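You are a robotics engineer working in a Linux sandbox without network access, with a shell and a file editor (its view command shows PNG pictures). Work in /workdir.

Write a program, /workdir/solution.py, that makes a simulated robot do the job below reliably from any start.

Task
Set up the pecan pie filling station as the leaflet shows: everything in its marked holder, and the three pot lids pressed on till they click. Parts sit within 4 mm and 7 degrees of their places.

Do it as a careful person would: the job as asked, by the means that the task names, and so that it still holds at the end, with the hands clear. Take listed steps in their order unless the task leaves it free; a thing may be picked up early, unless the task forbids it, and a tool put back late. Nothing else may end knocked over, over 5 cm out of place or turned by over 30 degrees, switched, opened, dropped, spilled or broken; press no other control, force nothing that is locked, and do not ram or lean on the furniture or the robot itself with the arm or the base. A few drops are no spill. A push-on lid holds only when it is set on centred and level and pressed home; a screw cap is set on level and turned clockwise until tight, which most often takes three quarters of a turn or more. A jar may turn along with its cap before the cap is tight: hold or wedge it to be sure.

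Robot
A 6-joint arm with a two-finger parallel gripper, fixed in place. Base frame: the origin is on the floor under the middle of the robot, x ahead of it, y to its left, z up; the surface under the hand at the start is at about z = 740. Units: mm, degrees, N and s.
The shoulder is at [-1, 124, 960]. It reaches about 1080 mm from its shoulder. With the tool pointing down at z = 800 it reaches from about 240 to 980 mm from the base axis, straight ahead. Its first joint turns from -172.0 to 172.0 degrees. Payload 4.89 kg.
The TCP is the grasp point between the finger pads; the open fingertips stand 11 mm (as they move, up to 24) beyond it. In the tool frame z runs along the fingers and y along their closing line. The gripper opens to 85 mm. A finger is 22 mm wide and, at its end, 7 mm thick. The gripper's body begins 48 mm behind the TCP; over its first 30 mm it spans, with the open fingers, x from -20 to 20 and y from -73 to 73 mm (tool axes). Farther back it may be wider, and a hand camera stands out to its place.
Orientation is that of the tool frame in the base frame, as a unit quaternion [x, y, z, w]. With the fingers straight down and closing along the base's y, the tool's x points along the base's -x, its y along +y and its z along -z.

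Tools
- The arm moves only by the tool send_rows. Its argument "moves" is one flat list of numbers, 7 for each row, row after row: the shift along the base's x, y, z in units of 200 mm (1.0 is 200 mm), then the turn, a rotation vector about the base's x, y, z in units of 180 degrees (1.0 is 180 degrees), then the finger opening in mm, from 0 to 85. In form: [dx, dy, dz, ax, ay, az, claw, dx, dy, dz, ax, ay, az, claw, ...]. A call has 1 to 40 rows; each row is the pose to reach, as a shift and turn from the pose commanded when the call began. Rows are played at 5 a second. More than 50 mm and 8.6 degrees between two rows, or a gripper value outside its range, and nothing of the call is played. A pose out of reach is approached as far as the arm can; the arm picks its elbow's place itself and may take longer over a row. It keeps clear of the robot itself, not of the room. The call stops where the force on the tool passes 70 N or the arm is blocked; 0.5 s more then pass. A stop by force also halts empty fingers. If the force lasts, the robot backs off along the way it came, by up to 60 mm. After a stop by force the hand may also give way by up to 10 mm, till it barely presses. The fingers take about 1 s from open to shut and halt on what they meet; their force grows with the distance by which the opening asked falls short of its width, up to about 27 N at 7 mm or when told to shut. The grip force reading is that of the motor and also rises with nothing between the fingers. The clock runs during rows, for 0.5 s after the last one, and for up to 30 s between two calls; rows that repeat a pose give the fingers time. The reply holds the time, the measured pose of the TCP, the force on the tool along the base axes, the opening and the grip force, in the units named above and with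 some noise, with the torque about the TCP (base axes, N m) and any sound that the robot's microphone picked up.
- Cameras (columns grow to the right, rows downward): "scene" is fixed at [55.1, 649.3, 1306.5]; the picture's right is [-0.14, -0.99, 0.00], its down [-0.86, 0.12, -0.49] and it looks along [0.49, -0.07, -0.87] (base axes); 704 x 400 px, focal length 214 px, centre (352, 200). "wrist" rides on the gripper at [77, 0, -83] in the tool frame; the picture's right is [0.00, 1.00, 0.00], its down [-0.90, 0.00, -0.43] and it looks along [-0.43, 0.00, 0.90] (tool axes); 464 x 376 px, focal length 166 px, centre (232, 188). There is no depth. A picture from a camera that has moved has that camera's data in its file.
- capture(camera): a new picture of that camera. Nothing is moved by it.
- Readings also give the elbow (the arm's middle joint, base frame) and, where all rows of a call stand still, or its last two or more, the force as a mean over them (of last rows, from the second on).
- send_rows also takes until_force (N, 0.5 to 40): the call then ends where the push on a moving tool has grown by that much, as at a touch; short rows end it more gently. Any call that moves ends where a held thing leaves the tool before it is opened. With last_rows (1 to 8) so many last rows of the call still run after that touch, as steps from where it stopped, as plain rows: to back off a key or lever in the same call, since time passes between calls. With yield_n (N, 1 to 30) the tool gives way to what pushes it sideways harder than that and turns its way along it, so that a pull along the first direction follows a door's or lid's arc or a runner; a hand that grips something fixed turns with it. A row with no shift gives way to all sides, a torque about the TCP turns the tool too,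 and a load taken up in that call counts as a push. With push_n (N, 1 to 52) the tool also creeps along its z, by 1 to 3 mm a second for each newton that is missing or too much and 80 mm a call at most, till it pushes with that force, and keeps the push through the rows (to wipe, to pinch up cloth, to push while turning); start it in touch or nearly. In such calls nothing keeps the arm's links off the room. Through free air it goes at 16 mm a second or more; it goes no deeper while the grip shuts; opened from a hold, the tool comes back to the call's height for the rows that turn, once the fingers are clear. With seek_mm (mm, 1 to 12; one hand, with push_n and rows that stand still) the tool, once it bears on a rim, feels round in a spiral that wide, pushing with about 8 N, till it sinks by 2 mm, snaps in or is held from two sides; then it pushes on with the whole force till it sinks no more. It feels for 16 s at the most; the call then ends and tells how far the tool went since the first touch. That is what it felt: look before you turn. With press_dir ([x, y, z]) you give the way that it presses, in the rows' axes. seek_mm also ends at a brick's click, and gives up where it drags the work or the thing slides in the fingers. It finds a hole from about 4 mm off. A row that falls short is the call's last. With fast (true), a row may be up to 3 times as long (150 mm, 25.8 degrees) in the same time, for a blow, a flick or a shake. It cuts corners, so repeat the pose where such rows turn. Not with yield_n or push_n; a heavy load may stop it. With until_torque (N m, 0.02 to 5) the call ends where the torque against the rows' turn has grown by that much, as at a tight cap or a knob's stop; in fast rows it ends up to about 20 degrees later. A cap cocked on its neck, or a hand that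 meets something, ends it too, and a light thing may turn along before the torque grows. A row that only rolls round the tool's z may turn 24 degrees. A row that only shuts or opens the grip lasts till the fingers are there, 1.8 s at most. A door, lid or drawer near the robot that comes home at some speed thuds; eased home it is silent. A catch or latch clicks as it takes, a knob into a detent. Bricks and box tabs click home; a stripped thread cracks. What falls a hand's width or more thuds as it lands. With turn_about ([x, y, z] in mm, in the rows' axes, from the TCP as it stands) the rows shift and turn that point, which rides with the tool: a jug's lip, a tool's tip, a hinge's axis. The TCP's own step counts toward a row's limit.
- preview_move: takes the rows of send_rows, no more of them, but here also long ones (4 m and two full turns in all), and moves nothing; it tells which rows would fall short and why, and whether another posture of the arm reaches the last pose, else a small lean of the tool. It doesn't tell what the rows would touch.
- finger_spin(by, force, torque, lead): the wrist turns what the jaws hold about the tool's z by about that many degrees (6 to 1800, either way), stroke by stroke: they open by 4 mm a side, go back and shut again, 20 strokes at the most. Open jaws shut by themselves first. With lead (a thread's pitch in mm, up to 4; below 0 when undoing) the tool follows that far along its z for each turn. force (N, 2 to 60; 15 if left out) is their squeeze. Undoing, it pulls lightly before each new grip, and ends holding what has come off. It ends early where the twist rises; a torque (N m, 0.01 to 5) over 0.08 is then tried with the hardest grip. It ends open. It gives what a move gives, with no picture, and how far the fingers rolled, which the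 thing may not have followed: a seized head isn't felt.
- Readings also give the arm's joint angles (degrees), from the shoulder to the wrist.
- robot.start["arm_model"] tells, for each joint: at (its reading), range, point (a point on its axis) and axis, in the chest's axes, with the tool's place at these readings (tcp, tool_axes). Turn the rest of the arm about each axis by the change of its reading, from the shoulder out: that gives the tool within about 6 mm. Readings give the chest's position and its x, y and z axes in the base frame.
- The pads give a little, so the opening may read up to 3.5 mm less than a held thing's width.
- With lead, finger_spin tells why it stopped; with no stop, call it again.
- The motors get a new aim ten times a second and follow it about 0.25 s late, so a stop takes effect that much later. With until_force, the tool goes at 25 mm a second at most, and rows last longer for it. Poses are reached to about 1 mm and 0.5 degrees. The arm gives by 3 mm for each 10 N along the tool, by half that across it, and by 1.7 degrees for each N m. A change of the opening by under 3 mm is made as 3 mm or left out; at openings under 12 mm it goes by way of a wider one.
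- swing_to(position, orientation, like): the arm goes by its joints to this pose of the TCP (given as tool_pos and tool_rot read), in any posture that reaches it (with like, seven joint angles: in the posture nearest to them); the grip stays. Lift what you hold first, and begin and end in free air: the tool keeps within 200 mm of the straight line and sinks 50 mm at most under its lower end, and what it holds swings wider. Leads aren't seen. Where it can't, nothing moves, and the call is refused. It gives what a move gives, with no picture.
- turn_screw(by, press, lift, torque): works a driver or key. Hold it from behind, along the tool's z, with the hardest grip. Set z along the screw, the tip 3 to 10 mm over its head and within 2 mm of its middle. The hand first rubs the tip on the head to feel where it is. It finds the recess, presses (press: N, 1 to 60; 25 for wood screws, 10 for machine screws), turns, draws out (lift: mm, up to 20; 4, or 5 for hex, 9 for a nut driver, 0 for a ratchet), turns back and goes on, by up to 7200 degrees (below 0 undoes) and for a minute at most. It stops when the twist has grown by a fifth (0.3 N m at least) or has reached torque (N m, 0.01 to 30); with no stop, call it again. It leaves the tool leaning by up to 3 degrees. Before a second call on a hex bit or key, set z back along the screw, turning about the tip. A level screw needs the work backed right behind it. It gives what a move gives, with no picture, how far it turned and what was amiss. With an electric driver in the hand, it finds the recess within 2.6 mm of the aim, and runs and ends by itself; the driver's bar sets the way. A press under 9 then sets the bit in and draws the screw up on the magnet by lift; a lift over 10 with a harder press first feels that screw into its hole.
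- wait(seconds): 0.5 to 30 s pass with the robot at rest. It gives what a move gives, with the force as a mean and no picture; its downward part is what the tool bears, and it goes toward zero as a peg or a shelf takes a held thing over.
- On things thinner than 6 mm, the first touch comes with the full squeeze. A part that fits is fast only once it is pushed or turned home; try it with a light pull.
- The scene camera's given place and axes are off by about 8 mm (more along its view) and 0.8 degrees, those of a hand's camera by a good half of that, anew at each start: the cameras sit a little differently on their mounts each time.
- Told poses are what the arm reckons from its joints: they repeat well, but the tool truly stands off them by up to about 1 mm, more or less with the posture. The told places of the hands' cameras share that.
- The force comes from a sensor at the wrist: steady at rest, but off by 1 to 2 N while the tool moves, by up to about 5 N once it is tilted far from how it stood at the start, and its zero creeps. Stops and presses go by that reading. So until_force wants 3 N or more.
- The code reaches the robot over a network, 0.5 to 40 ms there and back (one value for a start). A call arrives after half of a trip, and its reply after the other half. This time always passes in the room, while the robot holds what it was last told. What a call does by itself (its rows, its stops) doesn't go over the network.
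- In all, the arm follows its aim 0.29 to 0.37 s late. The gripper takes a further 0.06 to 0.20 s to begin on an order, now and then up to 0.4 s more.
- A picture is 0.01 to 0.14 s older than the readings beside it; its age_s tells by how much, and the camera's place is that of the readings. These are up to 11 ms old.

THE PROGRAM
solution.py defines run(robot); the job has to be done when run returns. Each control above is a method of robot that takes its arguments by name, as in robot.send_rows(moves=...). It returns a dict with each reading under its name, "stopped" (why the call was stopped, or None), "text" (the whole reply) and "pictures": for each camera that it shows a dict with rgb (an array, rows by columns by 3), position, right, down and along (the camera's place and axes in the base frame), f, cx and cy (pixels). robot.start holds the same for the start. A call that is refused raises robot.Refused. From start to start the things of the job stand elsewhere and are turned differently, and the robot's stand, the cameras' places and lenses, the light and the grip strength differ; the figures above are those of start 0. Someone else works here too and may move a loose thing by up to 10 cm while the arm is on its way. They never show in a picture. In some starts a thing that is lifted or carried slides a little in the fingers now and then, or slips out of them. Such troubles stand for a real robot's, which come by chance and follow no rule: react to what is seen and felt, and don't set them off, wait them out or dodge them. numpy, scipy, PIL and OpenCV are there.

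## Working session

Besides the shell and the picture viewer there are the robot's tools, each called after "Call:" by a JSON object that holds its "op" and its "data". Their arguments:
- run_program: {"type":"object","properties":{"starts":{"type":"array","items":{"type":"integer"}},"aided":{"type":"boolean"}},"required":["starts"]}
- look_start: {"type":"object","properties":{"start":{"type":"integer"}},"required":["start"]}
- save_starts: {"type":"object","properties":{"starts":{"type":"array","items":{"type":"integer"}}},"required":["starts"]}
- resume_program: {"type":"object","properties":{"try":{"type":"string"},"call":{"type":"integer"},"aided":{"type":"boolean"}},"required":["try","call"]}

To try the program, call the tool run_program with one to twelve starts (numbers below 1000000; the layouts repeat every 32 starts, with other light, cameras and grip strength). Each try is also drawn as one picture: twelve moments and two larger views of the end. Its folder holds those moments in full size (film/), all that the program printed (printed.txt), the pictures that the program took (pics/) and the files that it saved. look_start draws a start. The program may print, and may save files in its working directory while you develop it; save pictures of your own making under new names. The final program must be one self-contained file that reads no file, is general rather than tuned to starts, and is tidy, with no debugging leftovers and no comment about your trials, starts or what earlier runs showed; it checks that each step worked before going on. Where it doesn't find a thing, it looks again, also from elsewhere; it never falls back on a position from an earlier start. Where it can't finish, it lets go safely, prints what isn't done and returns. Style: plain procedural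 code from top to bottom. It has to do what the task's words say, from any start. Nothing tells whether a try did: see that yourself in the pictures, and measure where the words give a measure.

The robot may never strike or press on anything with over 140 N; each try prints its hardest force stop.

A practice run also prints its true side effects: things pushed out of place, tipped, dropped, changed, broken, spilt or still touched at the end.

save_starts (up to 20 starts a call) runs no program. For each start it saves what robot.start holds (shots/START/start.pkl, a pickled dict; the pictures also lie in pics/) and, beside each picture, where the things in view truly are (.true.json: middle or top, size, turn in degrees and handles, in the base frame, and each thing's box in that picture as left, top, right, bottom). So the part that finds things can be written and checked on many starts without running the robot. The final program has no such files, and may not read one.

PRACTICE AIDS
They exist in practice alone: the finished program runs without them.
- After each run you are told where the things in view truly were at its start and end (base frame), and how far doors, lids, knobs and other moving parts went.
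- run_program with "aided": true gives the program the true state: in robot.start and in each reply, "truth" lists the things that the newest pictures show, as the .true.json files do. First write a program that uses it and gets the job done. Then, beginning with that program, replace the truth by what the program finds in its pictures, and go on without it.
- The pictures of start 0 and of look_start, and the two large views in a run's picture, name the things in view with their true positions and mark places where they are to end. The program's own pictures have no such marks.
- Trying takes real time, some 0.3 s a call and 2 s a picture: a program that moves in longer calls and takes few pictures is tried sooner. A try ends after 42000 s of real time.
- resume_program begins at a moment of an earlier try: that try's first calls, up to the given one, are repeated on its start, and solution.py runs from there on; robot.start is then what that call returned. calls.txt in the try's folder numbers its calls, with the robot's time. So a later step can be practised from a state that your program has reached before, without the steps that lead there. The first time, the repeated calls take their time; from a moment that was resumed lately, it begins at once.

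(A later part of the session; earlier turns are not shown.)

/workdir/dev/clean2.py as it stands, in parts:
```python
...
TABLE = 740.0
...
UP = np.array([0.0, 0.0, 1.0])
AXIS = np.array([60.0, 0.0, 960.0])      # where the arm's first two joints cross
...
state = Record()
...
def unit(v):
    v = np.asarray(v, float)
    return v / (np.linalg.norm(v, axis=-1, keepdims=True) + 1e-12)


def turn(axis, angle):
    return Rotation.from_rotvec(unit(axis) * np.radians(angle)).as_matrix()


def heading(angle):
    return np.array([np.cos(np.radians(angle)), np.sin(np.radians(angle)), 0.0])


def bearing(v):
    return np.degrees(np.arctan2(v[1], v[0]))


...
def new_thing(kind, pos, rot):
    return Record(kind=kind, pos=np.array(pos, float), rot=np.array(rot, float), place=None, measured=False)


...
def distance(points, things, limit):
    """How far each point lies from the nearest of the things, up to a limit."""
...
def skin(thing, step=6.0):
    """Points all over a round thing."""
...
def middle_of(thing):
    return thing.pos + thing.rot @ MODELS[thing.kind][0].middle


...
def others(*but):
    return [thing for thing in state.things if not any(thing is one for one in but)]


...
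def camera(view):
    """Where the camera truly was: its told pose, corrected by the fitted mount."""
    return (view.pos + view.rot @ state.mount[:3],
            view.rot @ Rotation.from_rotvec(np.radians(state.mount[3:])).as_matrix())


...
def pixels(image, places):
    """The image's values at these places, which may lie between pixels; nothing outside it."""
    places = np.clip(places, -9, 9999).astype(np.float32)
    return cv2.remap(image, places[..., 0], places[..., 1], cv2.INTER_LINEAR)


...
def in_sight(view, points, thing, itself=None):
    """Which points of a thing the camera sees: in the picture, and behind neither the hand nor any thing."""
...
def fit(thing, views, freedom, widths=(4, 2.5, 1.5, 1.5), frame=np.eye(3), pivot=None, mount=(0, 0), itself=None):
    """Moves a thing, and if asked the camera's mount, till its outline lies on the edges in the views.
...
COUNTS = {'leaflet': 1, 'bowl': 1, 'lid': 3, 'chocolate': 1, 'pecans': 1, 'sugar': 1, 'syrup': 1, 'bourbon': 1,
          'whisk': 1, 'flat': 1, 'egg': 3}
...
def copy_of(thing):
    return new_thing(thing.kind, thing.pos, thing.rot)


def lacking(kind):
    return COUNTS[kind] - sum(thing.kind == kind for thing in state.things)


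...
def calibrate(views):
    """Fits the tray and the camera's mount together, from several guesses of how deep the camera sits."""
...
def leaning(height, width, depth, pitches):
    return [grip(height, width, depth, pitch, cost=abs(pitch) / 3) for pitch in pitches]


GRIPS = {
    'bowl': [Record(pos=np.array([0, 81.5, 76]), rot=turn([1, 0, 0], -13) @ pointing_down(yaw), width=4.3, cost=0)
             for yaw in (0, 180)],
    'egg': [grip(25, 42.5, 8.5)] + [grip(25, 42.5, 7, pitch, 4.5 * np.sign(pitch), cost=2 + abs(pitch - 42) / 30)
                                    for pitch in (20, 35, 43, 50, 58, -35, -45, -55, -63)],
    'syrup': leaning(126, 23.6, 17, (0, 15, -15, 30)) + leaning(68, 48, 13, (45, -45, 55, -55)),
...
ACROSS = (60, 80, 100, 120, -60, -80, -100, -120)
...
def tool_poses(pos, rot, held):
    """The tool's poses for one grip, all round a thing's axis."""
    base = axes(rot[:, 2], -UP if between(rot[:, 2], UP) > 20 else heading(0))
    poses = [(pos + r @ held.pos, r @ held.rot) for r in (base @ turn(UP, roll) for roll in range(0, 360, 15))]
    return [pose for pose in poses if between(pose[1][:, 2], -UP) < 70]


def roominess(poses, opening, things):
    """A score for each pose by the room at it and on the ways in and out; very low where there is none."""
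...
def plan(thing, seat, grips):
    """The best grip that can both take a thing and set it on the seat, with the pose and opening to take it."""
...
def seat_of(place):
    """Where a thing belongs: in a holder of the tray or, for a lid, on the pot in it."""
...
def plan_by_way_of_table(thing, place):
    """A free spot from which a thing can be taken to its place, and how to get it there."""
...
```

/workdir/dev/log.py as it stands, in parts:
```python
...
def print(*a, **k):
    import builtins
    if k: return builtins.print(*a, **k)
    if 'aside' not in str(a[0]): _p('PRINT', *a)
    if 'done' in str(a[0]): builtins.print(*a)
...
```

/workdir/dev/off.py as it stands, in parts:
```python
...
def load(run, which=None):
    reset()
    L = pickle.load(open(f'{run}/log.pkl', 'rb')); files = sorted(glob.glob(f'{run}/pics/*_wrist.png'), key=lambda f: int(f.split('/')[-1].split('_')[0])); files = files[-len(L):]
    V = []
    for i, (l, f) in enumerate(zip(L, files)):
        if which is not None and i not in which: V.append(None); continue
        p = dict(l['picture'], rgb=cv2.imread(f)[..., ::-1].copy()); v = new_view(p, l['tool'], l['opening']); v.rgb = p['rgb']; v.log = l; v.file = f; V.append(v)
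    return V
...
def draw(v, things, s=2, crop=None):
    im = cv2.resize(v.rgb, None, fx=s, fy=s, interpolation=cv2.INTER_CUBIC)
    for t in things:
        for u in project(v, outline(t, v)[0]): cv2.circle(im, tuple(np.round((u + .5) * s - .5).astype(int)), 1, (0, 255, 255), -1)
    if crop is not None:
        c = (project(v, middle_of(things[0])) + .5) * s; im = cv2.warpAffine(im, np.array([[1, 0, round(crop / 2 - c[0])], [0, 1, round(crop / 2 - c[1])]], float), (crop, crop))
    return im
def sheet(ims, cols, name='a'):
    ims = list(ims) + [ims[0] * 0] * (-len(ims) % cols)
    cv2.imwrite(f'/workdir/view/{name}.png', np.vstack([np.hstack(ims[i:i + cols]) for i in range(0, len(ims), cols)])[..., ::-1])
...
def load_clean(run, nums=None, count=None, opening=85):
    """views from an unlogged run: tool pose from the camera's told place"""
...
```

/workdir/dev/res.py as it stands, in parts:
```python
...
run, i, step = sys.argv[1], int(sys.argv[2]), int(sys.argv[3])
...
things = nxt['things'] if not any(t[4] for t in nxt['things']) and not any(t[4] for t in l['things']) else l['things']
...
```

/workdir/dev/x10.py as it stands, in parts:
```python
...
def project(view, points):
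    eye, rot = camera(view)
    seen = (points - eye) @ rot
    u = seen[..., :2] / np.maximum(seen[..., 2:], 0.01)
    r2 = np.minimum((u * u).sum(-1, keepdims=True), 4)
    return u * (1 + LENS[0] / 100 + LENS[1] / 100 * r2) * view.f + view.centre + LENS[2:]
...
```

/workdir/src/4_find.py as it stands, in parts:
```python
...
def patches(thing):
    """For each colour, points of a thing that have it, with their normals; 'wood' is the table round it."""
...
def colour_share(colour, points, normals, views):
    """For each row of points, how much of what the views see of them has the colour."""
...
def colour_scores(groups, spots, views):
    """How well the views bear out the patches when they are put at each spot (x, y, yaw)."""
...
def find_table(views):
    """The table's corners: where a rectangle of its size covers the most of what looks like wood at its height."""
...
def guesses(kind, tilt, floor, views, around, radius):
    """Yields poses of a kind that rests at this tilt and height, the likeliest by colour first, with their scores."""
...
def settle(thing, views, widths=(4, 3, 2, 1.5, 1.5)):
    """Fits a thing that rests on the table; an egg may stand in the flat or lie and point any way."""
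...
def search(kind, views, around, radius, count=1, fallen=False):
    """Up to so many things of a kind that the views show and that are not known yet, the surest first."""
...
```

Call:
{"op": "resume_program", "data": {"try": "040_start5009", "call": 769, "aided": true}}

```text
start 5009: the program ran to its end; ended at 1114 s after 2 calls; force stops 0; side effects: none; picture: runs/041_start5009/film.png
truly, at the start (base frame, mm): filling station tray middle [490.0, 417.0, 763.0], turned -42.0 degrees; small mixing bowl middle [247.0, 754.0, 778.0], turned -101.0 degrees; brown egg middle [-24.0, 648.0, 760.0], turned -87.0 degrees; brown egg middle [253.0, 381.0, 759.0], turned 11.0 degrees; brown egg middle [141.0, 473.0, 760.0], turned -70.0 degrees; sugar pot middle [618.0, 80.0, 782.0], turned -162.0 degrees; pecan pot middle [673.0, 213.0, 782.0], turned -70.0 degrees; chocolate chip pot middle [895.0, 4.0, 782.0], turned -2.0 degrees; corn syrup bottle middle [684.0, -13.0, 807.0], turned 69.0 degrees; bourbon bottle middle [773.0, 337.0, 796.0], turned 54.0 degrees; short whisk middle [378.0, 257.0, 759.0], turned -52.0 degrees; pot lid middle [520.0, 122.0, 747.0], turned -72.0 degrees; pot lid middle [901.0, 312.0, 747.0], turned 28.0 degrees; pot lid middle [775.0, 188.0, 747.0], turned 115.0 degrees
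truly, at the end (base frame, mm): filling station tray middle [490.0, 417.0, 763.0], turned -42.0 degrees; small mixing bowl middle [422.0, 510.0, 789.0], turned -100.0 degrees; brown egg middle [563.0, 239.0, 779.0], turned -17.0 degrees; brown egg middle [504.0, 293.0, 779.0], turned -7.0 degrees; brown egg middle [451.0, 344.0, 779.0], turned 108.0 degrees; sugar pot middle [500.0, 401.0, 793.0], turned 108.0 degrees; pecan pot middle [557.0, 349.0, 793.0], turned -56.0 degrees; chocolate chip pot middle [613.0, 296.0, 793.0], turned 27.0 degrees; corn syrup bottle middle [580.0, 441.0, 818.0], turned 68.0 degrees; bourbon bottle middle [647.0, 380.0, 807.0], turned 54.0 degrees; short whisk middle [299.0, 472.0, 865.0], turned 15.0 degrees; pot lid middle [500.0, 401.0, 834.0], turned 3.0 degrees; pot lid middle [557.0, 349.0, 834.0], turned 28.0 degrees; pot lid middle [613.0, 296.0, 834.0], turned 102.0 degrees
filling station tray [490, 417, 763] tilt 0; small mixing bowl [422, 510, 789] tilt 0; brown egg [563, 239, 779] tilt 4; brown egg [504, 293, 779] tilt 4; brown egg [451, 344, 779] tilt 4; sugar pot [500, 401, 793] tilt 0; pecan pot [557, 349, 793] tilt 0; chocolate chip pot [613, 296, 793] tilt 0; corn syrup bottle [580, 441, 818] tilt 0; bourbon bottle [647, 380, 807] tilt 0; short whisk [299, 472, 865] tilt 0; pot lid [500, 401, 834] tilt 0; pot lid [557, 349, 834] tilt 0; pot lid [613, 296, 834] tilt 0
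```

```bash
cd /workdir; cp dev/clean2.py solution.py; md5sum solution.py
```

```text
b8e29293ea3f9eec22431aee857ce503  solution.py
```

```bash
cd /workdir; md5sum solution.py dev/clean2.py; cat runs/040_start4994/printed.txt; ls runs/040_start4994/pics | grep wrist.png | wc -l; ls runs/040_start4994/pics | grep wrist.png | sort -n | tr '\n' ' ' | cut -c1-1500; grep -n capture runs/040_start4994/calls.txt | awk '{print NR": "$2" "$3}' | tr '\n' ';' | cut -c1-3500
```

```text
b8e29293ea3f9eec22431aee857ce503  solution.py
b8e29293ea3f9eec22431aee857ce503  dev/clean2.py
bowl: 1.6 mm aside, -0.4 mm high, 0.2 degrees
egg 3: 2.8 mm aside, -0.7 mm high, 6.7 degrees
egg 3: 2.6 mm aside, -0.5 mm high, 3.7 degrees
egg 2: 3.0 mm aside, -0.5 mm high, 7.1 degrees
egg 2: 2.7 mm aside, -0.6 mm high, 7.6 degrees
egg 2: 2.5 mm aside, -0.6 mm high, 5.1 degrees
egg 2: 2.7 mm aside, -0.5 mm high, 3.7 degrees
egg 1: 2.5 mm aside, -0.4 mm high, 4.3 degrees
egg 1: 2.7 mm aside, -0.7 mm high, 6.3 degrees
egg 1: 2.7 mm aside, -0.5 mm high, 3.5 degrees
egg 3: 2.7 mm aside, -0.5 mm high, 3.9 degrees
egg 2: 2.6 mm aside, -0.5 mm high, 3.7 degrees
egg 1: 2.7 mm aside, -0.5 mm high, 3.5 degrees
syrup: it slipped out of the fingers
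syrup: it was not found
syrup: it was not found
syrup: it was not found
syrup: it was not found
syrup: it was not found
syrup: it was not found
syrup: it was not found
bourbon: 0.4 mm aside, -0.4 mm high, 0.1 degrees
sugar: 0.8 mm aside, -0.3 mm high, 0.2 degrees
pecans: 1.0 mm aside, -0.2 mm high, 0.3 degrees
chocolate: 1.0 mm aside, -0.4 mm high, 0.3 degrees
whisk: 0.9 mm aside, -0.1 mm high, 0.1 degrees
egg 3: 2.5 mm aside, -0.5 mm high, 4.0 degrees
egg 2: 2.6 mm aside, -0.4 mm high, 3.5 degrees
egg 1: 2.8 mm aside, -0.5 mm high, 4.0 degrees
syrup: it was not found
syrup: it was not found
syrup: it was not found
syrup: it was not found
syrup: it was not found
syrup: it was not found
syrup: it was not found
syrup: it was not found
egg 3: 2.4 mm aside, -0.4 mm high, 3.7 degrees
egg 2: 2.6 mm aside, -0.4 mm high, 3.5 degrees
egg 1: 2.8 mm aside, -0.4 mm high, 4.1 degrees
syrup: it was not found
syrup: it was not found
syrup: it was not found
syrup: it was not found
syrup: it was not found
syrup: it was not found
syrup: it was not found
syrup: it was not found
egg 3: 2.4 mm aside, -0.4 mm high, 3.7 degrees
egg 2: 2.6 mm aside, -0.3 mm high, 3.5 degrees
egg 1: 2.8 mm aside, -0.3 mm high, 4.0 degrees
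not done: syrup
193
000_wrist.png 004_wrist.png 008_wrist.png 011_wrist.png 015_wrist.png 018_wrist.png 022_wrist.png 025_wrist.png 029_wrist.png 033_wrist.png 036_wrist.png 040_wrist.png 046_wrist.png 054_wrist.png 065_wrist.png 069_wrist.png 072_wrist.png 076_wrist.png 080_wrist.png 090_wrist.png 100_wrist.png 104_wrist.png 110_wrist.png 119_wrist.png 130_wrist.png 133_wrist.png 137_wrist.png 141_wrist.png 156_wrist.png 159_wrist.png 162_wrist.png 167_wrist.png 170_wrist.png 174_wrist.png 182_wrist.png 192_wrist.png 195_wrist.png 199_wrist.png 203_wrist.png 216_wrist.png 220_wrist.png 223_wrist.png 227_wrist.png 245_wrist.png 248_wrist.png 251_wrist.png 255_wrist.png 273_wrist.png 277_wrist.png 280_wrist.png 284_wrist.png 287_wrist.png 291_wrist.png 299_wrist.png 309_wrist.png 312_wrist.png 317_wrist.png 321_wrist.png 338_wrist.png 341_wrist.png 347_wrist.png 351_wrist.png 367_wrist.png 370_wrist.png 374_wrist.png 378_wrist.png 381_wrist.png 385_wrist.png 389_wrist.png 392_wrist.png 395_wrist.png 398_wrist.png 401_wrist.png 404_wrist.png 407_wrist.png 411_wrist.png 417_wrist.png 428_wrist.png 431_wrist.png 434_wrist.png 438_wrist.png 441_wrist.png 444_wrist.png 447_wrist.png 450_wrist.png 453_wrist.png 456_wrist.png 459_wrist.png 463_wrist.png 466_wrist.png 469_wrist.png 472_wrist.png 475_wrist.png 478_wrist.png 481_wrist.png 484_wrist.png 488_wrist.png 491_wrist.png 494_wrist.png 497_wrist.png 500_wrist.png 503_wrist.png 506_wrist.png 509_wrist.png 513_wrist.png 516_wrist.png 519_wrist.png 52
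1: 3.9 s;2: 11.6 s;3: 14.2 s;4: 18.1 s;5: 21.7 s;6: 25.6 s;7: 28.2 s;8: 51.3 s;9: 54.3 s;10: 57.4 s;11: 61.0 s;12: 78.9 s;13: 89.8 s;14: 101.0 s;15: 104.8 s;16: 108.5 s;17: 111.3 s;18: 115.7 s;19: 129.8 s;20: 141.7 s;21: 144.9 s;22: 152.0 s;23: 166.9 s;24: 182.0 s;25: 184.1 s;26: 186.5 s;27: 195.1 s;28: 214.1 s;29: 216.1 s;30: 218.6 s;31: 227.3 s;32: 230.1 s;33: 235.6 s;34: 253.1 s;35: 267.2 s;36: 269.6 s;37: 272.1 s;38: 279.9 s;39: 300.9 s;40: 303.4 s;41: 305.8 s;42: 312.9 s;43: 337.8 s;44: 340.2 s;45: 342.7 s;46: 350.2 s;47: 373.8 s;48: 376.3 s;49: 378.7 s;50: 387.2 s;51: 390.0 s;52: 395.8 s;53: 412.4 s;54: 426.7 s;55: 429.1 s;56: 431.9 s;57: 439.1 s;58: 464.6 s;59: 467.0 s;60: 469.8 s;61: 477.0 s;62: 501.1 s;63: 503.6 s;64: 506.1 s;65: 512.1 s;66: 515.8 s;67: 520.4 s;68: 522.4 s;69: 524.9 s;70: 530.0 s;71: 532.3 s;72: 534.7 s;73: 540.4 s;74: 542.9 s;75: 545.4 s;76: 552.3 s;77: 570.9 s;78: 573.5 s;79: 577.5 s;80: 595.1 s;81: 598.1 s;82: 601.2 s;83: 604.2 s;84: 607.2 s;85: 610.3 s;86: 613.4 s;87: 617.4 s;88: 655.4 s;89: 658.4 s;90: 661.5 s;91: 664.5 s;92: 667.5 s;93: 670.6 s;94: 672.8 s;95: 675.9 s;96: 713.5 s;97: 716.5 s;98: 719.1 s;99: 721.8 s;100: 724.6 s;101: 727.0 s;102: 729.3 s;103: 731.7 s;104: 769.7 s;105: 774.8 s;106: 779.8 s;107: 784.9 s;108: 789.9 s;109: 794.9 s;110: 797.2 s;111: 802.2 s;112: 838.4 s;113: 843.4 s;114: 848.5 s;115: 853.5 s;116: 858.5 s;117: 863.6 s;118: 866.0 s;119: 871.0 s;120: 909.0 s;121: 911.8 s;122: 914.6 s;123: 917.5 s;124: 920.3 s;125: 922.7 s;126: 925.0 s;127: 927.4 s;128: 962.2 s;129: 974.3 s;130: 987.7 s;131: 991.5 s;132: 996.0 s;133: 1007.8 s;134: 1020.5 s;135: 1024.3 s;136: 1029.5 s;137: 1036.1 s;138: 1038.7 s;139: 1042.8 s;140: 1046.7 s;141: 1058.3 s;142: 1070.8 s;143: 1074.7 s;144: 1079.7 s;145: 1091.9 s;146: 1104.8 s;147: 1108.6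 s;148: 1113.1 s;149: 1124.9 s;150: 1151.0 s;151: 1161.8 s;152: 1187.5 s;153: 1200.0 s;154: 1227.0 s;155: 1230.8 s;156: 1237.6 s;157: 1251.2 s;158: 1263.2 s;159: 1268.7 s;160: 1271.0 s;161: 1274.6 s;162: 1279.1 s;163: 1281.2 s;164: 1286.7 s;165: 1294.8 s;166: 1300.5 s;167: 1303.0 s;168: 1308.1 s;169: 1313.2 s;170: 1315.7 s;171: 1321.8 s;172: 1325.5 s;173: 1329.9 s;174: 1332.2 s;175: 1337.7 s;176: 1345.6 s;177: 1351.3 s;178: 1353.8 s;179: 1358.8 s;180: 1363.9 s;181: 1366.4 s;182: 1372.2 s;183: 1375.8 s;184: 1380.4 s;185: 1382.7 s;186: 1388.2 s;187: 1396.3 s;188: 1401.9 s;189: 1404.5 s;190: 1409.4 s;191: 1414.4 s;192: 1416.9 s;
```

```bash
cd /workdir; sed -n 412,430p runs/040_start4994/calls.txt; cat > dev/x12.py <<'E'
exec(open('/workdir/dev/off.py').read())
V = load_clean('/workdir/runs/040_start4994', nums=[75, 76, 77, 78, 80, 81, 82, 83, 84])
sheet([v.rgb for v in V], 3)
E
python3 dev/x12.py
```

```text
412 610.3 s capture
413 610.3 s preview_move
414 613.4 s send_rows
415 613.4 s capture
416 613.5 s preview_move
417 617.3 s send_rows
418 617.4 s capture
419 647.4 s preview_move
420 655.3 s send_rows
421 655.4 s capture
422 655.5 s preview_move
423 658.4 s send_rows
424 658.4 s capture
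425 658.5 s preview_move
426 661.4 s send_rows
427 661.5 s capture
428 661.5 s preview_move
429 664.5 s send_rows
430 664.5 s capture
```

View /workdir/view/a.png

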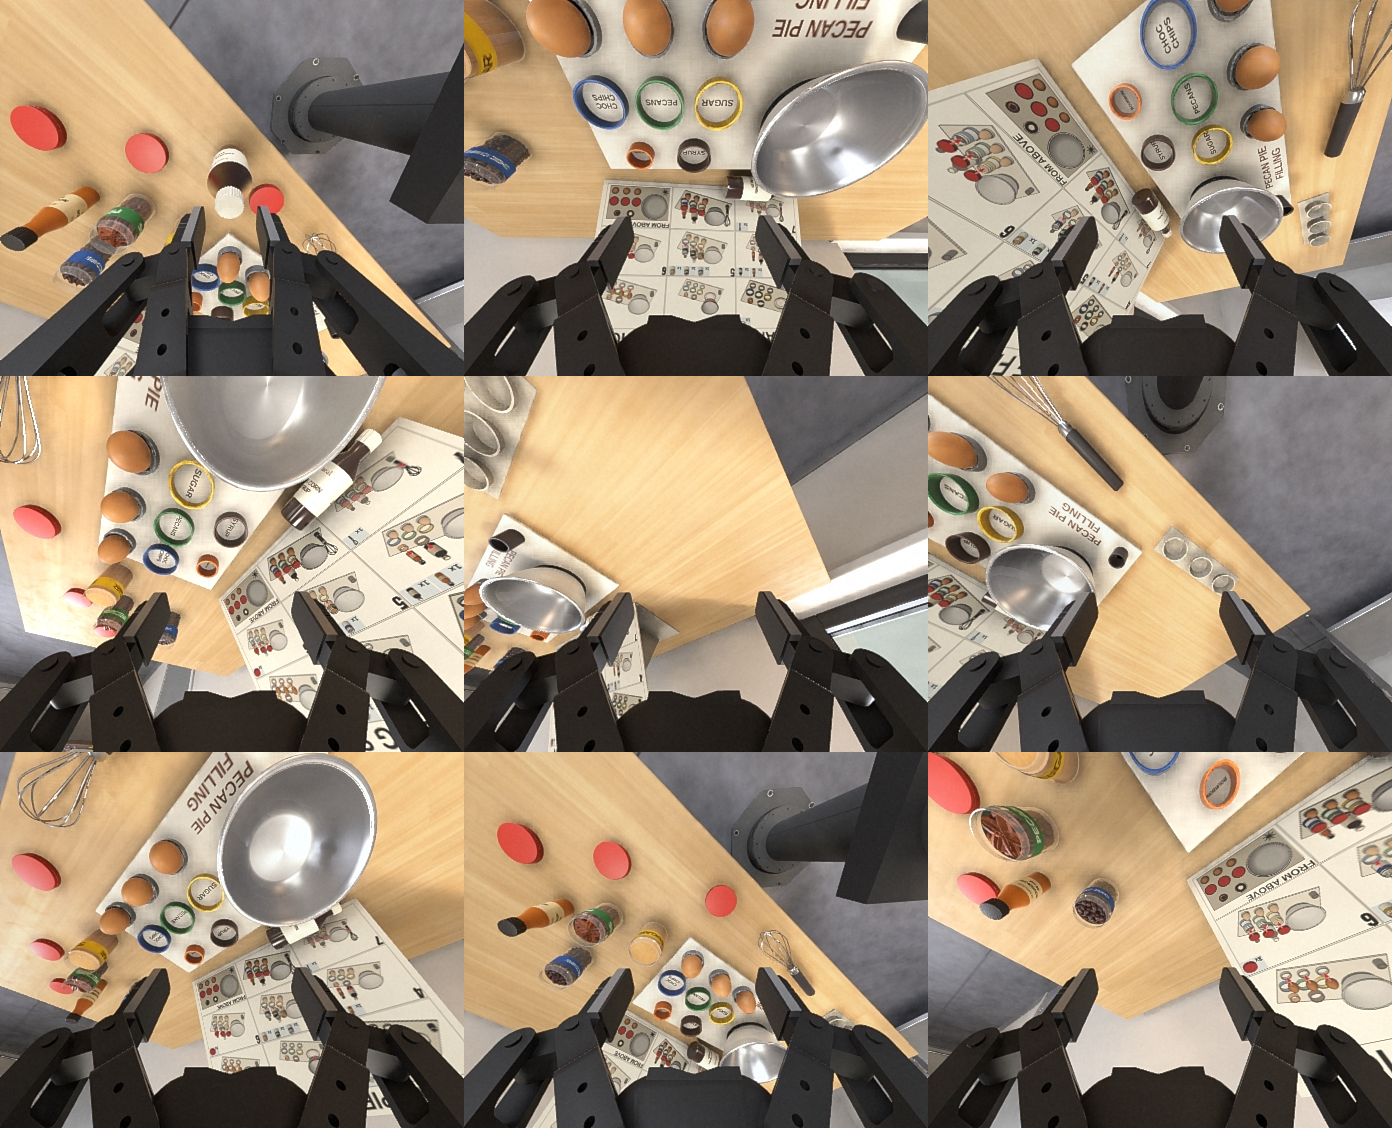

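```bash
cd /workdir; for d in runs/0[2-4]*; do s=$(cat $d/trace.txt $d/printed.txt 2>/dev/null | grep -h "slipped" | sed 's/.*PRINT //; s/: it slipped.*//' | tr '\n' ','); e=$(tail -1 $d/printed.txt 2>/dev/null | cut -c1-60); echo "${d#runs/} | $s | $e"; done | awk -F'|' '{n++; if (length($2)>2) print} END {print n" runs"}'; cat dev/det2.py; cat dev/ed.py
```

```text
024_start67 | pecans, | not done: pecans, pecans lid
027_start18 | syrup, | done
032_start1042 | sugar,sugar lid, | done
040_start4994 | syrup, | not done: syrup
040_start5005 | sugar, | done
040_start5006 | chocolate, | done
85 runs
"""detection regression on logged or clean runs; truth from all shots and logs of the layout"""
exec(open('/workdir/dev/off.py').read())
def truth_all(s):
    T = []
    for f in glob.glob('/workdir/shots/*/pics/000_*.true.json'):
        if int(f.split('/')[3]) % 32 == s % 32: T += json.load(open(f))['things']
    return T
def one(run):
    V = load_clean(run, count=7); state.tool = V[-1].tool
    state.table = find_table(V[:1]); t0 = time.time()
    f = search('tray', V[:1], np.r_[AXIS[:2], TABLE] + 600 * heading(25), 650)
    if not f: return run + ' no tray'
    state.tray = f[0]; state.things = [state.tray]
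    calibrate(V); state.table = find_table(V)
    for kind, count in COUNTS.items(): state.things += search(kind, V, state.tray.pos, 800, count)
    T = truth_all(int(run.split('start')[1])); out = []
    for kind in COUNTS:
        tr = [x for x in T if NAMES[kind] in x['name']]; mine = [t for t in state.things if t.kind == kind]
        if len(mine) < COUNTS[kind]: out.append(f'{kind} MISSING')
        for t in mine:
            m = t.pos + 113.5 * t.rot[:, 2] if kind == 'whisk' else middle_of(t)
            if not tr: continue
            x = min(tr, key=lambda x: np.linalg.norm((m - x['centre'])[:2])); d = np.linalg.norm((m - x['centre'])[:2])
            if d > (30 if kind == 'leaflet' else 3.5) or t.merit < (.4 if kind == 'whisk' else .25) or (kind == 'egg' and abs(tilt_of(t) - x['tilt']) > 20): out.append(f"{kind} d{d:.0f} m{t.merit:.2f} tilt {tilt_of(t):.0f}/{x['tilt']}")
    size = sorted(np.linalg.norm(np.diff(state.table[:3], axis=0), axis=1).round().tolist())
    return f'{run[5:]} {size} ' + '; '.join(out)
if __name__ == '__main__':
    from multiprocessing import Pool
    with Pool(2) as p:
        for r in p.imap(one, sys.argv[1:]): print(r, flush=True)
def sub(f, a, b, n=1):
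    f='/workdir/'+f; s=open(f).read(); assert s.count(a)>=1, (f,a); assert n!=1 or s.count(a)==1, (f,a,s.count(a)); open(f,'w').write(s.replace(a,b))
def fun(f, name, new):
    """replace a whole top-level function"""
    import re
    f='/workdir/'+f; s=open(f).read(); m=re.search(r'^def '+name+r'\(.*?(?=^\S|\Z)(?<!^)|^def '+name+r'\(.*?\n(?=\n\n\S)|^def '+name+r'\(.*\Z', s, re.S|re.M) if 0 else None
    i=s.index('\ndef '+name+'(')+1; m=re.search(r'\n\n+(?=\S)', s[i:]); j=i+m.start() if m else len(s.rstrip('\n'))
    open(f,'w').write(s[:i]+new.strip('\n')+s[j:])
```

```bash
cd /workdir; cat > dev/s4994.py <<'E'
def scene():
    V = load_clean('/workdir/runs/040_start4994', nums=list(range(11)) + list(range(76, 103))); state.tool = V[-1].tool
    state.table = find_table(V[:1])
    tray = search('tray', V[:1], np.r_[AXIS[:2], TABLE] + 600 * heading(25), 650)[0]
    state.tray = tray; state.things = [tray]
    calibrate(V[:7]); state.table = find_table(V[:7])
    for kind in filter(lacking, COUNTS):
        state.things += search(kind, V[:7], state.tray.pos, 800, lacking(kind))
    calibrate(V[:11])
    for thing in others(state.tray): settle(thing, V[:11], (2, 1.5))
    eggs = iter(['egg 1', 'egg 2', 'egg 3'])
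    for t in state.things:
        if t.kind in ('bowl', 'egg'):
            t.place = next(eggs) if t.kind == 'egg' else 'bowl'; t.pos = seat_of(t.place).pos; t.rot = np.eye(3)
    state.things = [t for t in state.things if t.kind != 'syrup']
    pickle.dump((state.things, state.mount, state.table), open('/tmp/s4994.pkl', 'wb'))
if not os.path.exists('/tmp/s4994.pkl'): scene()
V = load_clean('/workdir/runs/040_start4994', nums=list(range(76, 103))); state.tool = V[-1].tool
state.things, state.mount, state.table = pickle.load(open('/tmp/s4994.pkl', 'rb')); state.tray = state.things[0]
E
cat > dev/x13.py <<'E'
exec(open('/workdir/dev/off.py').read()); exec(open('/workdir/dev/s4994.py').read())
print([(t.kind, t.pos.round().tolist()) for t in state.things]); print(bearing(state.tray.rot[:, 0]))
rot = turn(UP, bearing(state.tray.rot[:, 0]) + 180) @ turn([0, 1, 0], 90)
t = new_thing('syrup', np.array([429, 589, 764]) - 67.5 * rot[:, 2], rot)
print(fit(t, V[:3], [5, 5, 1, 1, 1, 8], (8, 6, 4, 3, 2, 1.5)), middle_of(t), bearing(t.rot[:, 2]))
for one in state.things: 
    d = distance(np.vstack([skin(t), middle_of(t)]), [one], 40).min()
    if d < 40: print(one.kind, d)
for name, vs in (('3', V[:3]), ('8a', V[3:11]), ('8b', V[11:19]), ('8c', V[19:27])):
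    G = patches(t)
    print(name, {c: round(float(colour_share(c, p[None], n[None], vs)[0]), 2) for c, (p, n) in G.items()}, colour_scores(G, np.zeros((1, 3)), vs), fit(copy_of(t), vs, [.1, .1, .1, 0, 0, 0], (1.5,)))
    print([(round(s, 2), middle_of(x).round().tolist()) for s, x in islice(guesses('syrup', 90, TABLE, vs, middle_of(t), 260), 8)])
pickle.dump(t, open('/tmp/syrup.pkl', 'wb'))
sheet([draw(v, [t] + state.things, 1.4) for v in V[:3]], 3)
E
python3 dev/x13.py
```

```text
[('tray', [377.0, 419.0, 751.0]), ('leaflet', [584.0, 587.0, 740.0]), ('bowl', [313.0, 511.0, 751.0]), ('lid', [566.0, 40.0, 740.0]), ('lid', [385.0, 121.0, 740.0]), ('lid', [707.0, 4.0, 740.0]), ('chocolate', [692.0, 221.0, 740.0]), ('pecans', [604.0, 136.0, 740.0]), ('sugar', [522.0, 181.0, 740.0]), ('bourbon', [683.0, 111.0, 740.0]), ('whisk', [168.0, 359.0, 751.0]), ('flat', [29.0, 518.0, 740.0]), ('egg', [335.0, 349.0, 751.0]), ('egg', [391.0, 296.0, 751.0]), ('egg', [447.0, 243.0, 751.0])]
-43.61056579336948
(np.float64(0.7966500431863671), np.float64(357.72619890774257), np.float64(0.33500845139505314)) [428.39 589.91 764.2 ] 131.48443430418718
tray 14.517860092257576
leaflet 1.0390115093537524
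3 {'syrup': 0.44, 'cream': 0.14, 'cap': 0.7, 'wood': 0.35} [0.2] (np.float64(0.7965994581715435), np.float64(358.90537196888806), np.float64(0.33433902570582197))
[(np.float64(0.26), [360.0, 802.0, 764.0]), (np.float64(0.26), [349.0, 763.0, 764.0]), (np.float64(0.26), [489.0, 537.0, 764.0]), (np.float64(0.25), [362.0, 815.0, 764.0]), (np.float64(0.25), [333.0, 856.0, 764.0]), (np.float64(0.25), [330.0, 798.0, 764.0]), (np.float64(0.24), [646.0, 378.0, 764.0]), (np.float64(0.24), [331.0, 820.0, 764.0])]
8a {'syrup': 0.21, 'cream': 0.12, 'cap': 0.72, 'wood': 0.26} [0.13] (np.float64(0.8358855878426058), np.float64(114.09625990156727), np.float64(0.34008156215293617))
[(np.float64(0.33), [171.0, 452.0, 764.0]), (np.float64(0.32), [363.0, 754.0, 764.0]), (np.float64(0.31), [336.0, 669.0, 764.0]), (np.float64(0.31), [206.0, 638.0, 764.0]), (np.float64(0.29), [349.0, 724.0, 764.0]), (np.float64(0.28), [315.0, 688.0, 764.0]), (np.float64(0.28), [297.0, 685.0, 764.0]), (np.float64(0.28), [370.0, 744.0, 764.0])]
8b {'syrup': 0.23, 'cream': 0.17, 'cap': 0.16, 'wood': 0.32} [0.1] (np.float64(0.85290912817915), np.float64(220.6479943664385), np.float64(0.32987526588453))
[(np.float64(0.35), [354.0, 752.0, 764.0]), (np.float64(0.34), [359.0, 760.0, 764.0]), (np.float64(0.32), [353.0, 784.0, 764.0]), (np.float64(0.3), [365.0, 763.0, 764.0]), (np.float64(0.3), [352.0, 777.0, 764.0]), (np.float64(0.29), [365.0, 813.0, 764.0]), (np.float64(0.27), [351.0, 749.0, 764.0]), (np.float64(0.27), [372.0, 813.0, 764.0])]
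8c {'syrup': 0.22, 'cream': 0.17, 'cap': 0.24, 'wood': 0.22} [0.1] (np.float64(0.8266856836285009), np.float64(267.85817831327165), np.float64(0.32944543195743897))
[(np.float64(0.36), [371.0, 772.0, 764.0]), (np.float64(0.36), [363.0, 769.0, 764.0]), (np.float64(0.33), [345.0, 794.0, 764.0]), (np.float64(0.32), [350.0, 797.0, 764.0]), (np.float64(0.31), [391.0, 795.0, 764.0]), (np.float64(0.3), [398.0, 788.0, 764.0]), (np.float64(0.29), [344.0, 755.0, 764.0]), (np.float64(0.28), [343.0, 780.0, 764.0])]
```

```bash
cd /workdir; grep -n "57[0-9]\.\|56[0-9]\.\|55[0-9]\." runs/040_start4994/calls.txt | grep " 5[5-7][0-9]\.[0-9] s" | tr '\n' ';'; cat > dev/x14.py <<'E'
exec(open('/workdir/dev/off.py').read()); exec(open('/workdir/dev/s4994.py').read())
t = pickle.load(open('/tmp/syrup.pkl', 'rb')); state.things.append(t); state.aim = V[2].tool; state.reply = dict(opening=85)
print(plan(t, seat_of('syrup'), GRIPS['syrup']))
try: print(plan_by_way_of_table(t, 'syrup'))
except Trouble as e: print(e)
for name, gs in (('body', leaning(55, 48, 12, ACROSS + (90, -90))), ('shoulder', leaning(98, 33, 8, ACROSS+ (90, -90))), ('neck', leaning(114, 20.4, 8, ACROSS+ (90, -90))), ('cap', leaning(127, 24, 8, ACROSS+ (90, -90, 45, -45, 30, -30)))):
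    out = []
    for g in gs:
        poses = tool_poses(t.pos, t.rot, g)
        out.append([round(roominess(poses, g.width + gap, others(t)).max()) if poses else None for gap in (15, 8)])
    print(name, out)
for v in V[:3]:
    p, n = patches(t)['cream']; f = (n * unit(camera(v)[0] - p)).sum(1) > .2
    print(pixels(v.tints, project(v, p[f])[None])[0].round(2).tolist())
E
python3 dev/x14.py
```

```text
375:375 550.8 s send_rows;376:376 552.3 s send_rows;377:377 552.3 s capture;378:378 553.5 s send_rows;379:379 556.8 s send_rows;380:380 558.5 s send_rows;381:381 560.0 s send_rows;382:382 560.3 s preview_move;383:383 565.0 s send_rows;384:384 566.3 s send_rows;385:385 566.4 s preview_move;386:386 568.5 s send_rows;387:387 570.8 s send_rows;388:388 570.9 s capture;389:389 570.9 s preview_move;390:390 573.5 s send_rows;391:391 573.5 s capture;392:392 573.6 s preview_move;393:393 577.5 s send_rows;394:394 577.5 s capture;None
there is no way to grip it
body [[-999, -999], [-999, -999], [-999, -999], [-999, -999], [-999, -999], [-999, -999], [-999, -999], [-999, -999], [-999, -999], [-999, -999]]
shoulder [[-999, -999], [-999, -999], [-999, -999], [-999, -999], [-999, -999], [-999, -999], [-999, -999], [-999, -999], [-999, -999], [-999, -999]]
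neck [[-999, -999], [-999, -999], [-999, -999], [-999, -999], [-999, -999], [-999, -999], [-999, -999], [-999, -999], [-999, 11], [-999, 11]]
cap [[-999, -999], [-999, -999], [-999, -999], [-999, -999], [-999, -999], [-999, -999], [-999, -999], [-999, -999], [-999, -999], [-999, -999], [-999, -999], [-999, -999], [-999, -999], [-999, -999]]
[[-0.44999998807907104, -0.15000000596046448, 0.28999999165534973], [0.03999999910593033, -0.12999999523162842, 0.1899999976158142], [0.12999999523162842, -0.12999999523162842, 0.1899999976158142], [0.38999998569488525, -0.1899999976158142, 0.25], [0.3499999940395355, -0.17000000178813934, 0.20999999344348907]]
[[0.07999999821186066, -0.11999999731779099, 0.20999999344348907], [0.10999999940395355, -0.12999999523162842, 0.1899999976158142], [0.3700000047683716, -0.17000000178813934, 0.23000000417232513], [0.3400000035762787, -0.14000000059604645, 0.20999999344348907]]
[[0.05999999865889549, -0.11999999731779099, 0.17000000178813934], [0.03999999910593033, -0.15000000596046448, 0.18000000715255737], [0.3100000023841858, -0.18000000715255737, 0.2800000011920929], [0.30000001192092896, -0.18000000715255737, 0.25999999046325684]]
```

```bash
cd /workdir; cat dev/res.py; cat > dev/x15.py <<'E'
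"""cache detections of the first 11 views"""
exec(open('/workdir/dev/off.py').read())
def one(run):
    f = '/tmp/cache_' + run.split('/')[-1] + '.pkl'
    V = load_clean(run, count=11); state.tool = V[-1].tool
    if not os.path.exists(f):
        state.table = find_table(V[:1])
        t = search('tray', V[:1], np.r_[AXIS[:2], TABLE] + 600 * heading(25), 650)
        if not t: return run + ' no tray'
        state.tray = t[0]; state.things = [state.tray]
        calibrate(V[:7]); state.table = find_table(V[:7])
        for kind, count in COUNTS.items(): state.things += search(kind, V[:7], state.tray.pos, 800, count)
        calibrate(V)
        for thing in others(state.tray): settle(thing, V, (2, 1.5))
        pickle.dump((state.things, state.mount, state.table), open(f, 'wb'))
    state.things, state.mount, state.table = pickle.load(open(f, 'rb')); state.tray = state.things[0]
    out = run[5:]
    for kind in ('syrup', 'bourbon'):
        t = next(t for t in state.things if t.kind == kind); vals = []
        p, n = patches(t)['cream']
        for v in V:
            ok = ((n * unit(camera(v)[0] - p)).sum(1) > .3) & in_sight(v, p, t)
            if ok.any(): vals.append(pixels(v.tints, project(v, p[ok])[None])[0])
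        vals = np.vstack(vals); out += f' {kind} m{t.merit:.2f} {np.median(vals, 0)} sd {vals.std(0)}'
    return out
if __name__ == '__main__':
    from multiprocessing import Pool
    with Pool(2) as p:
        for r in p.imap(one, sys.argv[1:]): print(r, flush=True)
E
timeout 570 python3 dev/x15.py runs/040_* runs/038_*
```

```text
"""res.py run view_index step_index [extra.py] -> solution.py that resumes with the state as logged at that view"""
import sys, pickle, base64, glob
run, i, step = sys.argv[1], int(sys.argv[2]), int(sys.argv[3])
L = pickle.load(open(run + '/log.pkl', 'rb')); l = L[i]; nxt = L[min(i + 1, len(L) - 1)]
things = nxt['things'] if not any(t[4] for t in nxt['things']) and not any(t[4] for t in l['things']) else l['things']
blob = base64.b64encode(pickle.dumps(dict(things=[(k, p.tolist(), r.tolist(), pl, h) for k, p, r, pl, h in things], mount=l['mount'].tolist(), table=l['table'].tolist(), opening=l['opening']))).decode()
src = ''.join(open(f).read() for f in sorted(glob.glob('/workdir/src/*.py'))) + open('/workdir/dev/log.py').read()
src += f'''
import base64 as _b
_S = _pk.loads(_b.b64decode("{blob}"))
STEPS = STEPS[{step}:]
def take_stock():
    state.mount, state.table = np.array(_S['mount']), np.array(_S['table'])
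    state.opening = _S['opening']
    for k, p, r, pl, h in _S['things']:
        t = new_thing(k, p, r); t.place = pl; state.things.append(t)
        if k == 'tray': state.tray = t
        if h:
            state.held, state.width, state.opening = t, _S['opening'], (37.5 if k == 'egg' else 0)
            state.in_hand = (t.pos - state.tool[0]) @ state.tool[1], state.tool[1].T @ t.rot
    return True
'''
for f in sys.argv[4:]: src += open(f).read()
open('/workdir/solution.py', 'w').write(src); print('resume call', [int(r.split()[0]) for r in open(run + '/calls.txt') if 'capture' in r][i] - 1, l['time'])
040_start4993 syrup m0.66 [-0.07 -0.06  0.13] sd [0.11 0.02 0.02] bourbon m0.52 [-0.01  0.   -0.02] sd [0.24 0.03 0.05]
040_start4994 syrup m0.66 [-0.08 -0.05  0.13] sd [0.05 0.01 0.01] bourbon m0.56 [-0.28  0.05 -0.07] sd [0.17 0.02 0.04]
040_start4996 syrup m0.61 [-0.02 -0.05  0.1 ] sd [0.11 0.02 0.03] bourbon m0.44 [-0.21  0.04 -0.07] sd [0.12 0.03 0.03]
040_start4997 syrup m0.61 [-0.02 -0.02  0.08] sd [0.07 0.03 0.06] bourbon m0.49 [-0.14  0.06 -0.09] sd [0.2  0.05 0.09]
040_start4999 syrup m0.76 [ 0.02 -0.07  0.14] sd [0.14 0.04 0.06] bourbon m0.63 [-0.24  0.04 -0.05] sd [0.16 0.04 0.05]
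040_start5000 syrup m0.57 [ 0.13 -0.06  0.13] sd [0.04 0.01 0.  ] bourbon m0.53 [-0.12  0.04 -0.07] sd [0.14 0.04 0.04]
040_start5002 syrup m0.65 [-0.02 -0.04  0.07] sd [0.11 0.03 0.05] bourbon m0.60 [-0.11  0.05 -0.09] sd [0.1  0.03 0.06]
040_start5003 syrup m0.56 [-0.03 -0.07  0.13] sd [0.13 0.03 0.05] bourbon m0.47 [-0.22  0.02 -0.04] sd [0.11 0.03 0.04]
040_start5005 syrup m0.51 [ 0.07 -0.07  0.13] sd [0.13 0.02 0.03] bourbon m0.50 [-0.1   0.01 -0.03] sd [0.16 0.03 0.04]
040_start5006 syrup m0.63 [-0.11 -0.03  0.09] sd [0.09 0.02 0.03] bourbon m0.47 [-0.3   0.08 -0.11] sd [0.11 0.04 0.04]
040_start5008 syrup m0.60 [ 0.06 -0.07  0.12] sd [0.18 0.01 0.01] bourbon m0.59 [-0.21  0.07 -0.07] sd [0.18 0.05 0.06]
040_start5009 syrup m0.56 [-0.05 -0.04  0.09] sd [0.19 0.05 0.02] bourbon m0.44 [-0.16  0.05 -0.07] sd [0.11 0.03 0.03]
038_start1045 syrup m0.27 [-0.03 -0.05  0.09] sd [0.07 0.01 0.04] bourbon m0.33 [-0.26  0.06 -0.08] sd [0.12 0.03 0.03]
038_start2006 syrup m0.48 [ 0.01 -0.06  0.11] sd [0.11 0.04 0.04] bourbon m0.43 [-0.16  0.03 -0.05] sd [0.18 0.06 0.06]
038_start2021 syrup m0.65 [-0.04 -0.08  0.13] sd [0.15 0.02 0.03] bourbon m0.56 [-0.06 -0.01 -0.01] sd [0.2  0.02 0.03]
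038_start2032 syrup m0.49 [ 0.21 -0.12  0.17] sd [0.04 0.03 0.02] bourbon m0.52 [-0.21  0.04 -0.05] sd [0.16 0.06 0.05]
038_start2061 syrup m0.54 [ 0.03 -0.06  0.1 ] sd [0.12 0.03 0.05] bourbon m0.43 [-0.14  0.03 -0.06] sd [0.09 0.03 0.05]
038_start2067 syrup m0.57 [ 0.01 -0.08  0.14] sd [0.05 0.02 0.02] bourbon m0.56 [-0.19  0.04 -0.02] sd [0.15 0.04 0.03]
038_start2077 syrup m0.40 [-0.04 -0.08  0.13] sd [0.13 0.05 0.07] bourbon m0.38 [-0.15  0.07 -0.02] sd [0.07 0.01 0.06]
038_start2090 syrup m0.70 [ 0.04 -0.05  0.12] sd [0.13 0.04 0.04] bourbon m0.62 [ 0.01  0.03 -0.04] sd [0.1  0.04 0.05]
```

```bash
cd /workdir; cp -r src dev/src_clean2; for r in 040_start5005 040_start5006; do grep -B1 -A2 slipped runs/$r/printed.txt; done; for r in 024_start67 027_start18 032_start1042; do grep -A7 slipped runs/$r/trace.txt | cut -c1-170 | head -24; done; python3 - <<'E'
import json, glob
for r in ('040_start5005', '040_start5006'):
    fs = sorted(glob.glob(f'/workdir/runs/{r}/pics/*_wrist.json'), key=lambda f: int(f.split('/')[-1].split('_')[0]))[1:]
    rows = [l.split() for l in open(f'/workdir/runs/{r}/calls.txt')]; caps = [i for i, l in enumerate(rows) if l[3] == 'capture']
    print(r, [(i, float(rows[c + 1][1]) - float(rows[c][1])) for i, c in enumerate(caps[:-1]) if float(rows[c + 1][1]) - float(rows[c][1]) > 4 and rows[c + 1][3] == 'preview_move'])
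E
```

```text
bourbon: 0.8 mm aside, -0.4 mm high, 0.4 degrees
sugar: it slipped out of the fingers
sugar: 0.2 mm aside, -0.7 mm high, 1.1 degrees
pecans: 0.6 mm aside, -0.4 mm high, 0.4 degrees
pecans: 0.2 mm aside, -0.6 mm high, 0.6 degrees
chocolate: it slipped out of the fingers
chocolate: 0.9 mm aside, -0.5 mm high, 0.4 degrees
whisk: 0.7 mm aside, -0.2 mm high, 0.2 degrees
 813.1 c425 PRINT pecans: it slipped out of the fingers
 826.4 c433 v100 search pecans [(0.34, [893.0, 270.0, 767.0], 90)] 
 826.4 c433 v100 find_again pecans 
 833.5 c437 v102 look_closely pecans [0.89, 213.43, 0.24] [893.  270.  767.2] tilt 90.2 az 13 [true-me [-0.   0.  -0.2] tilt 90] 
 833.5 c437 PRINT pecans: there is no way to grip it
 841.9 c441 v104 look_closely pecans [0.88, 214.7, 0.23] [893.  269.5 767.6] tilt 90.1 az 13 [true-me [ 0.   0.5 -0.6] tilt 90] 
 841.9 c441 PRINT pecans: there is no way to grip it
 850.3 c445 v106 look_closely pecans [0.89, 213.12, 0.23] [893.1 269.8 767.3] tilt 90.1 az 13 [true-me [-0.1  0.2 -0.3] tilt 90] 
 579.8 c284 PRINT syrup: it slipped out of the fingers
 592.7 c292 v77 search syrup [(0.47, [810.0, 61.0, 808.0], 0)] 
 592.7 c292 v77 find_again syrup 
 597.3 c295 v78 still_there syrup True [0.79, 161.59, 0.34] [true-me [ 0.2  0.7 -0.5] tilt 0] 
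 603.1 c298 v78 grasp syrup True score 57 beta 0 tilt 0 open 39 width 23.8 grip 30.7 
 609.7 c301 v79 in hand 0.87 foot [ 0.5 -0.4  1.4] turn [0.2 0.6 0. ] width 23.8 tilt 1.0 [true-me [-0.4  1.2  1.6] tilt 0]
 609.7 c301 v79 seen_seat [ 0.  -0.2  0. ] [0.72, 499.49, 0.42] 
 613.9 c303 v79 creep True foot z 749.8 xy [564.7 495.5] F [-1.0, 0.8, -3.2] 
040_start5005 [(0, 5.6), (6, 21.300000000000004), (10, 11.799999999999997)]
040_start5006 [(0, 4.5), (6, 22.499999999999996), (10, 11.800000000000004)]grep: runs/032_start1042/trace.txt: No such file or directory
```

```bash
cd /workdir; cat > dev/x16.py <<'E'
exec(open('/workdir/dev/off.py').read())
for r in ('040_start5005', '040_start5006', '032_start1042'):
    fs = sorted(glob.glob(f'/workdir/runs/{r}/pics/*_wrist.json'), key=lambda f: int(f.split('/')[-1].split('_')[0]))[1:]
    print(r, [(i, round(json.load(open(f))['position'][2])) for i, f in enumerate(fs) if i > 60 and json.load(open(f))['position'][2] > 1005])
E
python3 dev/x16.py; cat runs/032_start1042/printed.txt | grep -A2 -B1 slipped
```

```text
040_start5005 [(69, 1066), (70, 1066), (90, 1021), (91, 1020), (118, 1067), (119, 1067)]
040_start5006 [(72, 1066), (73, 1066), (93, 1021), (94, 1022), (105, 1021), (106, 1021), (123, 1066), (124, 1067)]
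032_start1042 [(89, 1066), (90, 1066), (110, 1021), (111, 1021), (126, 1021), (127, 1021), (140, 1066), (141, 1066), (167, 1065), (168, 1066)]
bourbon: 1.1 mm aside, -0.4 mm high, 0.0 degrees
sugar: it slipped out of the fingers
sugar: 1.1 mm aside, -0.6 mm high, 0.4 degrees
pecans: 0.4 mm aside, -0.4 mm high, 0.4 degrees
chocolate: 0.5 mm aside, -0.8 mm high, 0.2 degrees
sugar lid: it slipped out of the fingers
whisk: 1.0 mm aside, -0.3 mm high, 0.2 degrees
egg 3: 2.6 mm aside, -0.5 mm high, 5.7 degrees
```

```bash
cd /workdir; cat > dev/x17.py <<'E'
exec(open('/workdir/dev/off.py').read())
ims = []
for r, n in (('040_start5005', [89, 90, 91]), ('040_start5006', [104, 105, 106]), ('032_start1042', [125, 126, 127])):
    ims += [cv2.resize(v.rgb, None, fx=.8, fy=.8, interpolation=cv2.INTER_AREA) for v in load_clean('/workdir/runs/' + r, nums=n)]
sheet(ims, 3)
E
python3 dev/x17.py; python3 dev/x15.py runs/032_start1042 runs/024_start67
```

```text
032_start1042 syrup m0.71 [-0.05 -0.05  0.11] sd [0.07 0.01 0.02] bourbon m0.55 [-0.12  0.05 -0.08] sd [0.17 0.04 0.06]
024_start67 syrup m0.55 [-0.   -0.07  0.11] sd [0.14 0.06 0.11] bourbon m0.48 [-0.19  0.06 -0.11] sd [0.15 0.06 0.11]
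```

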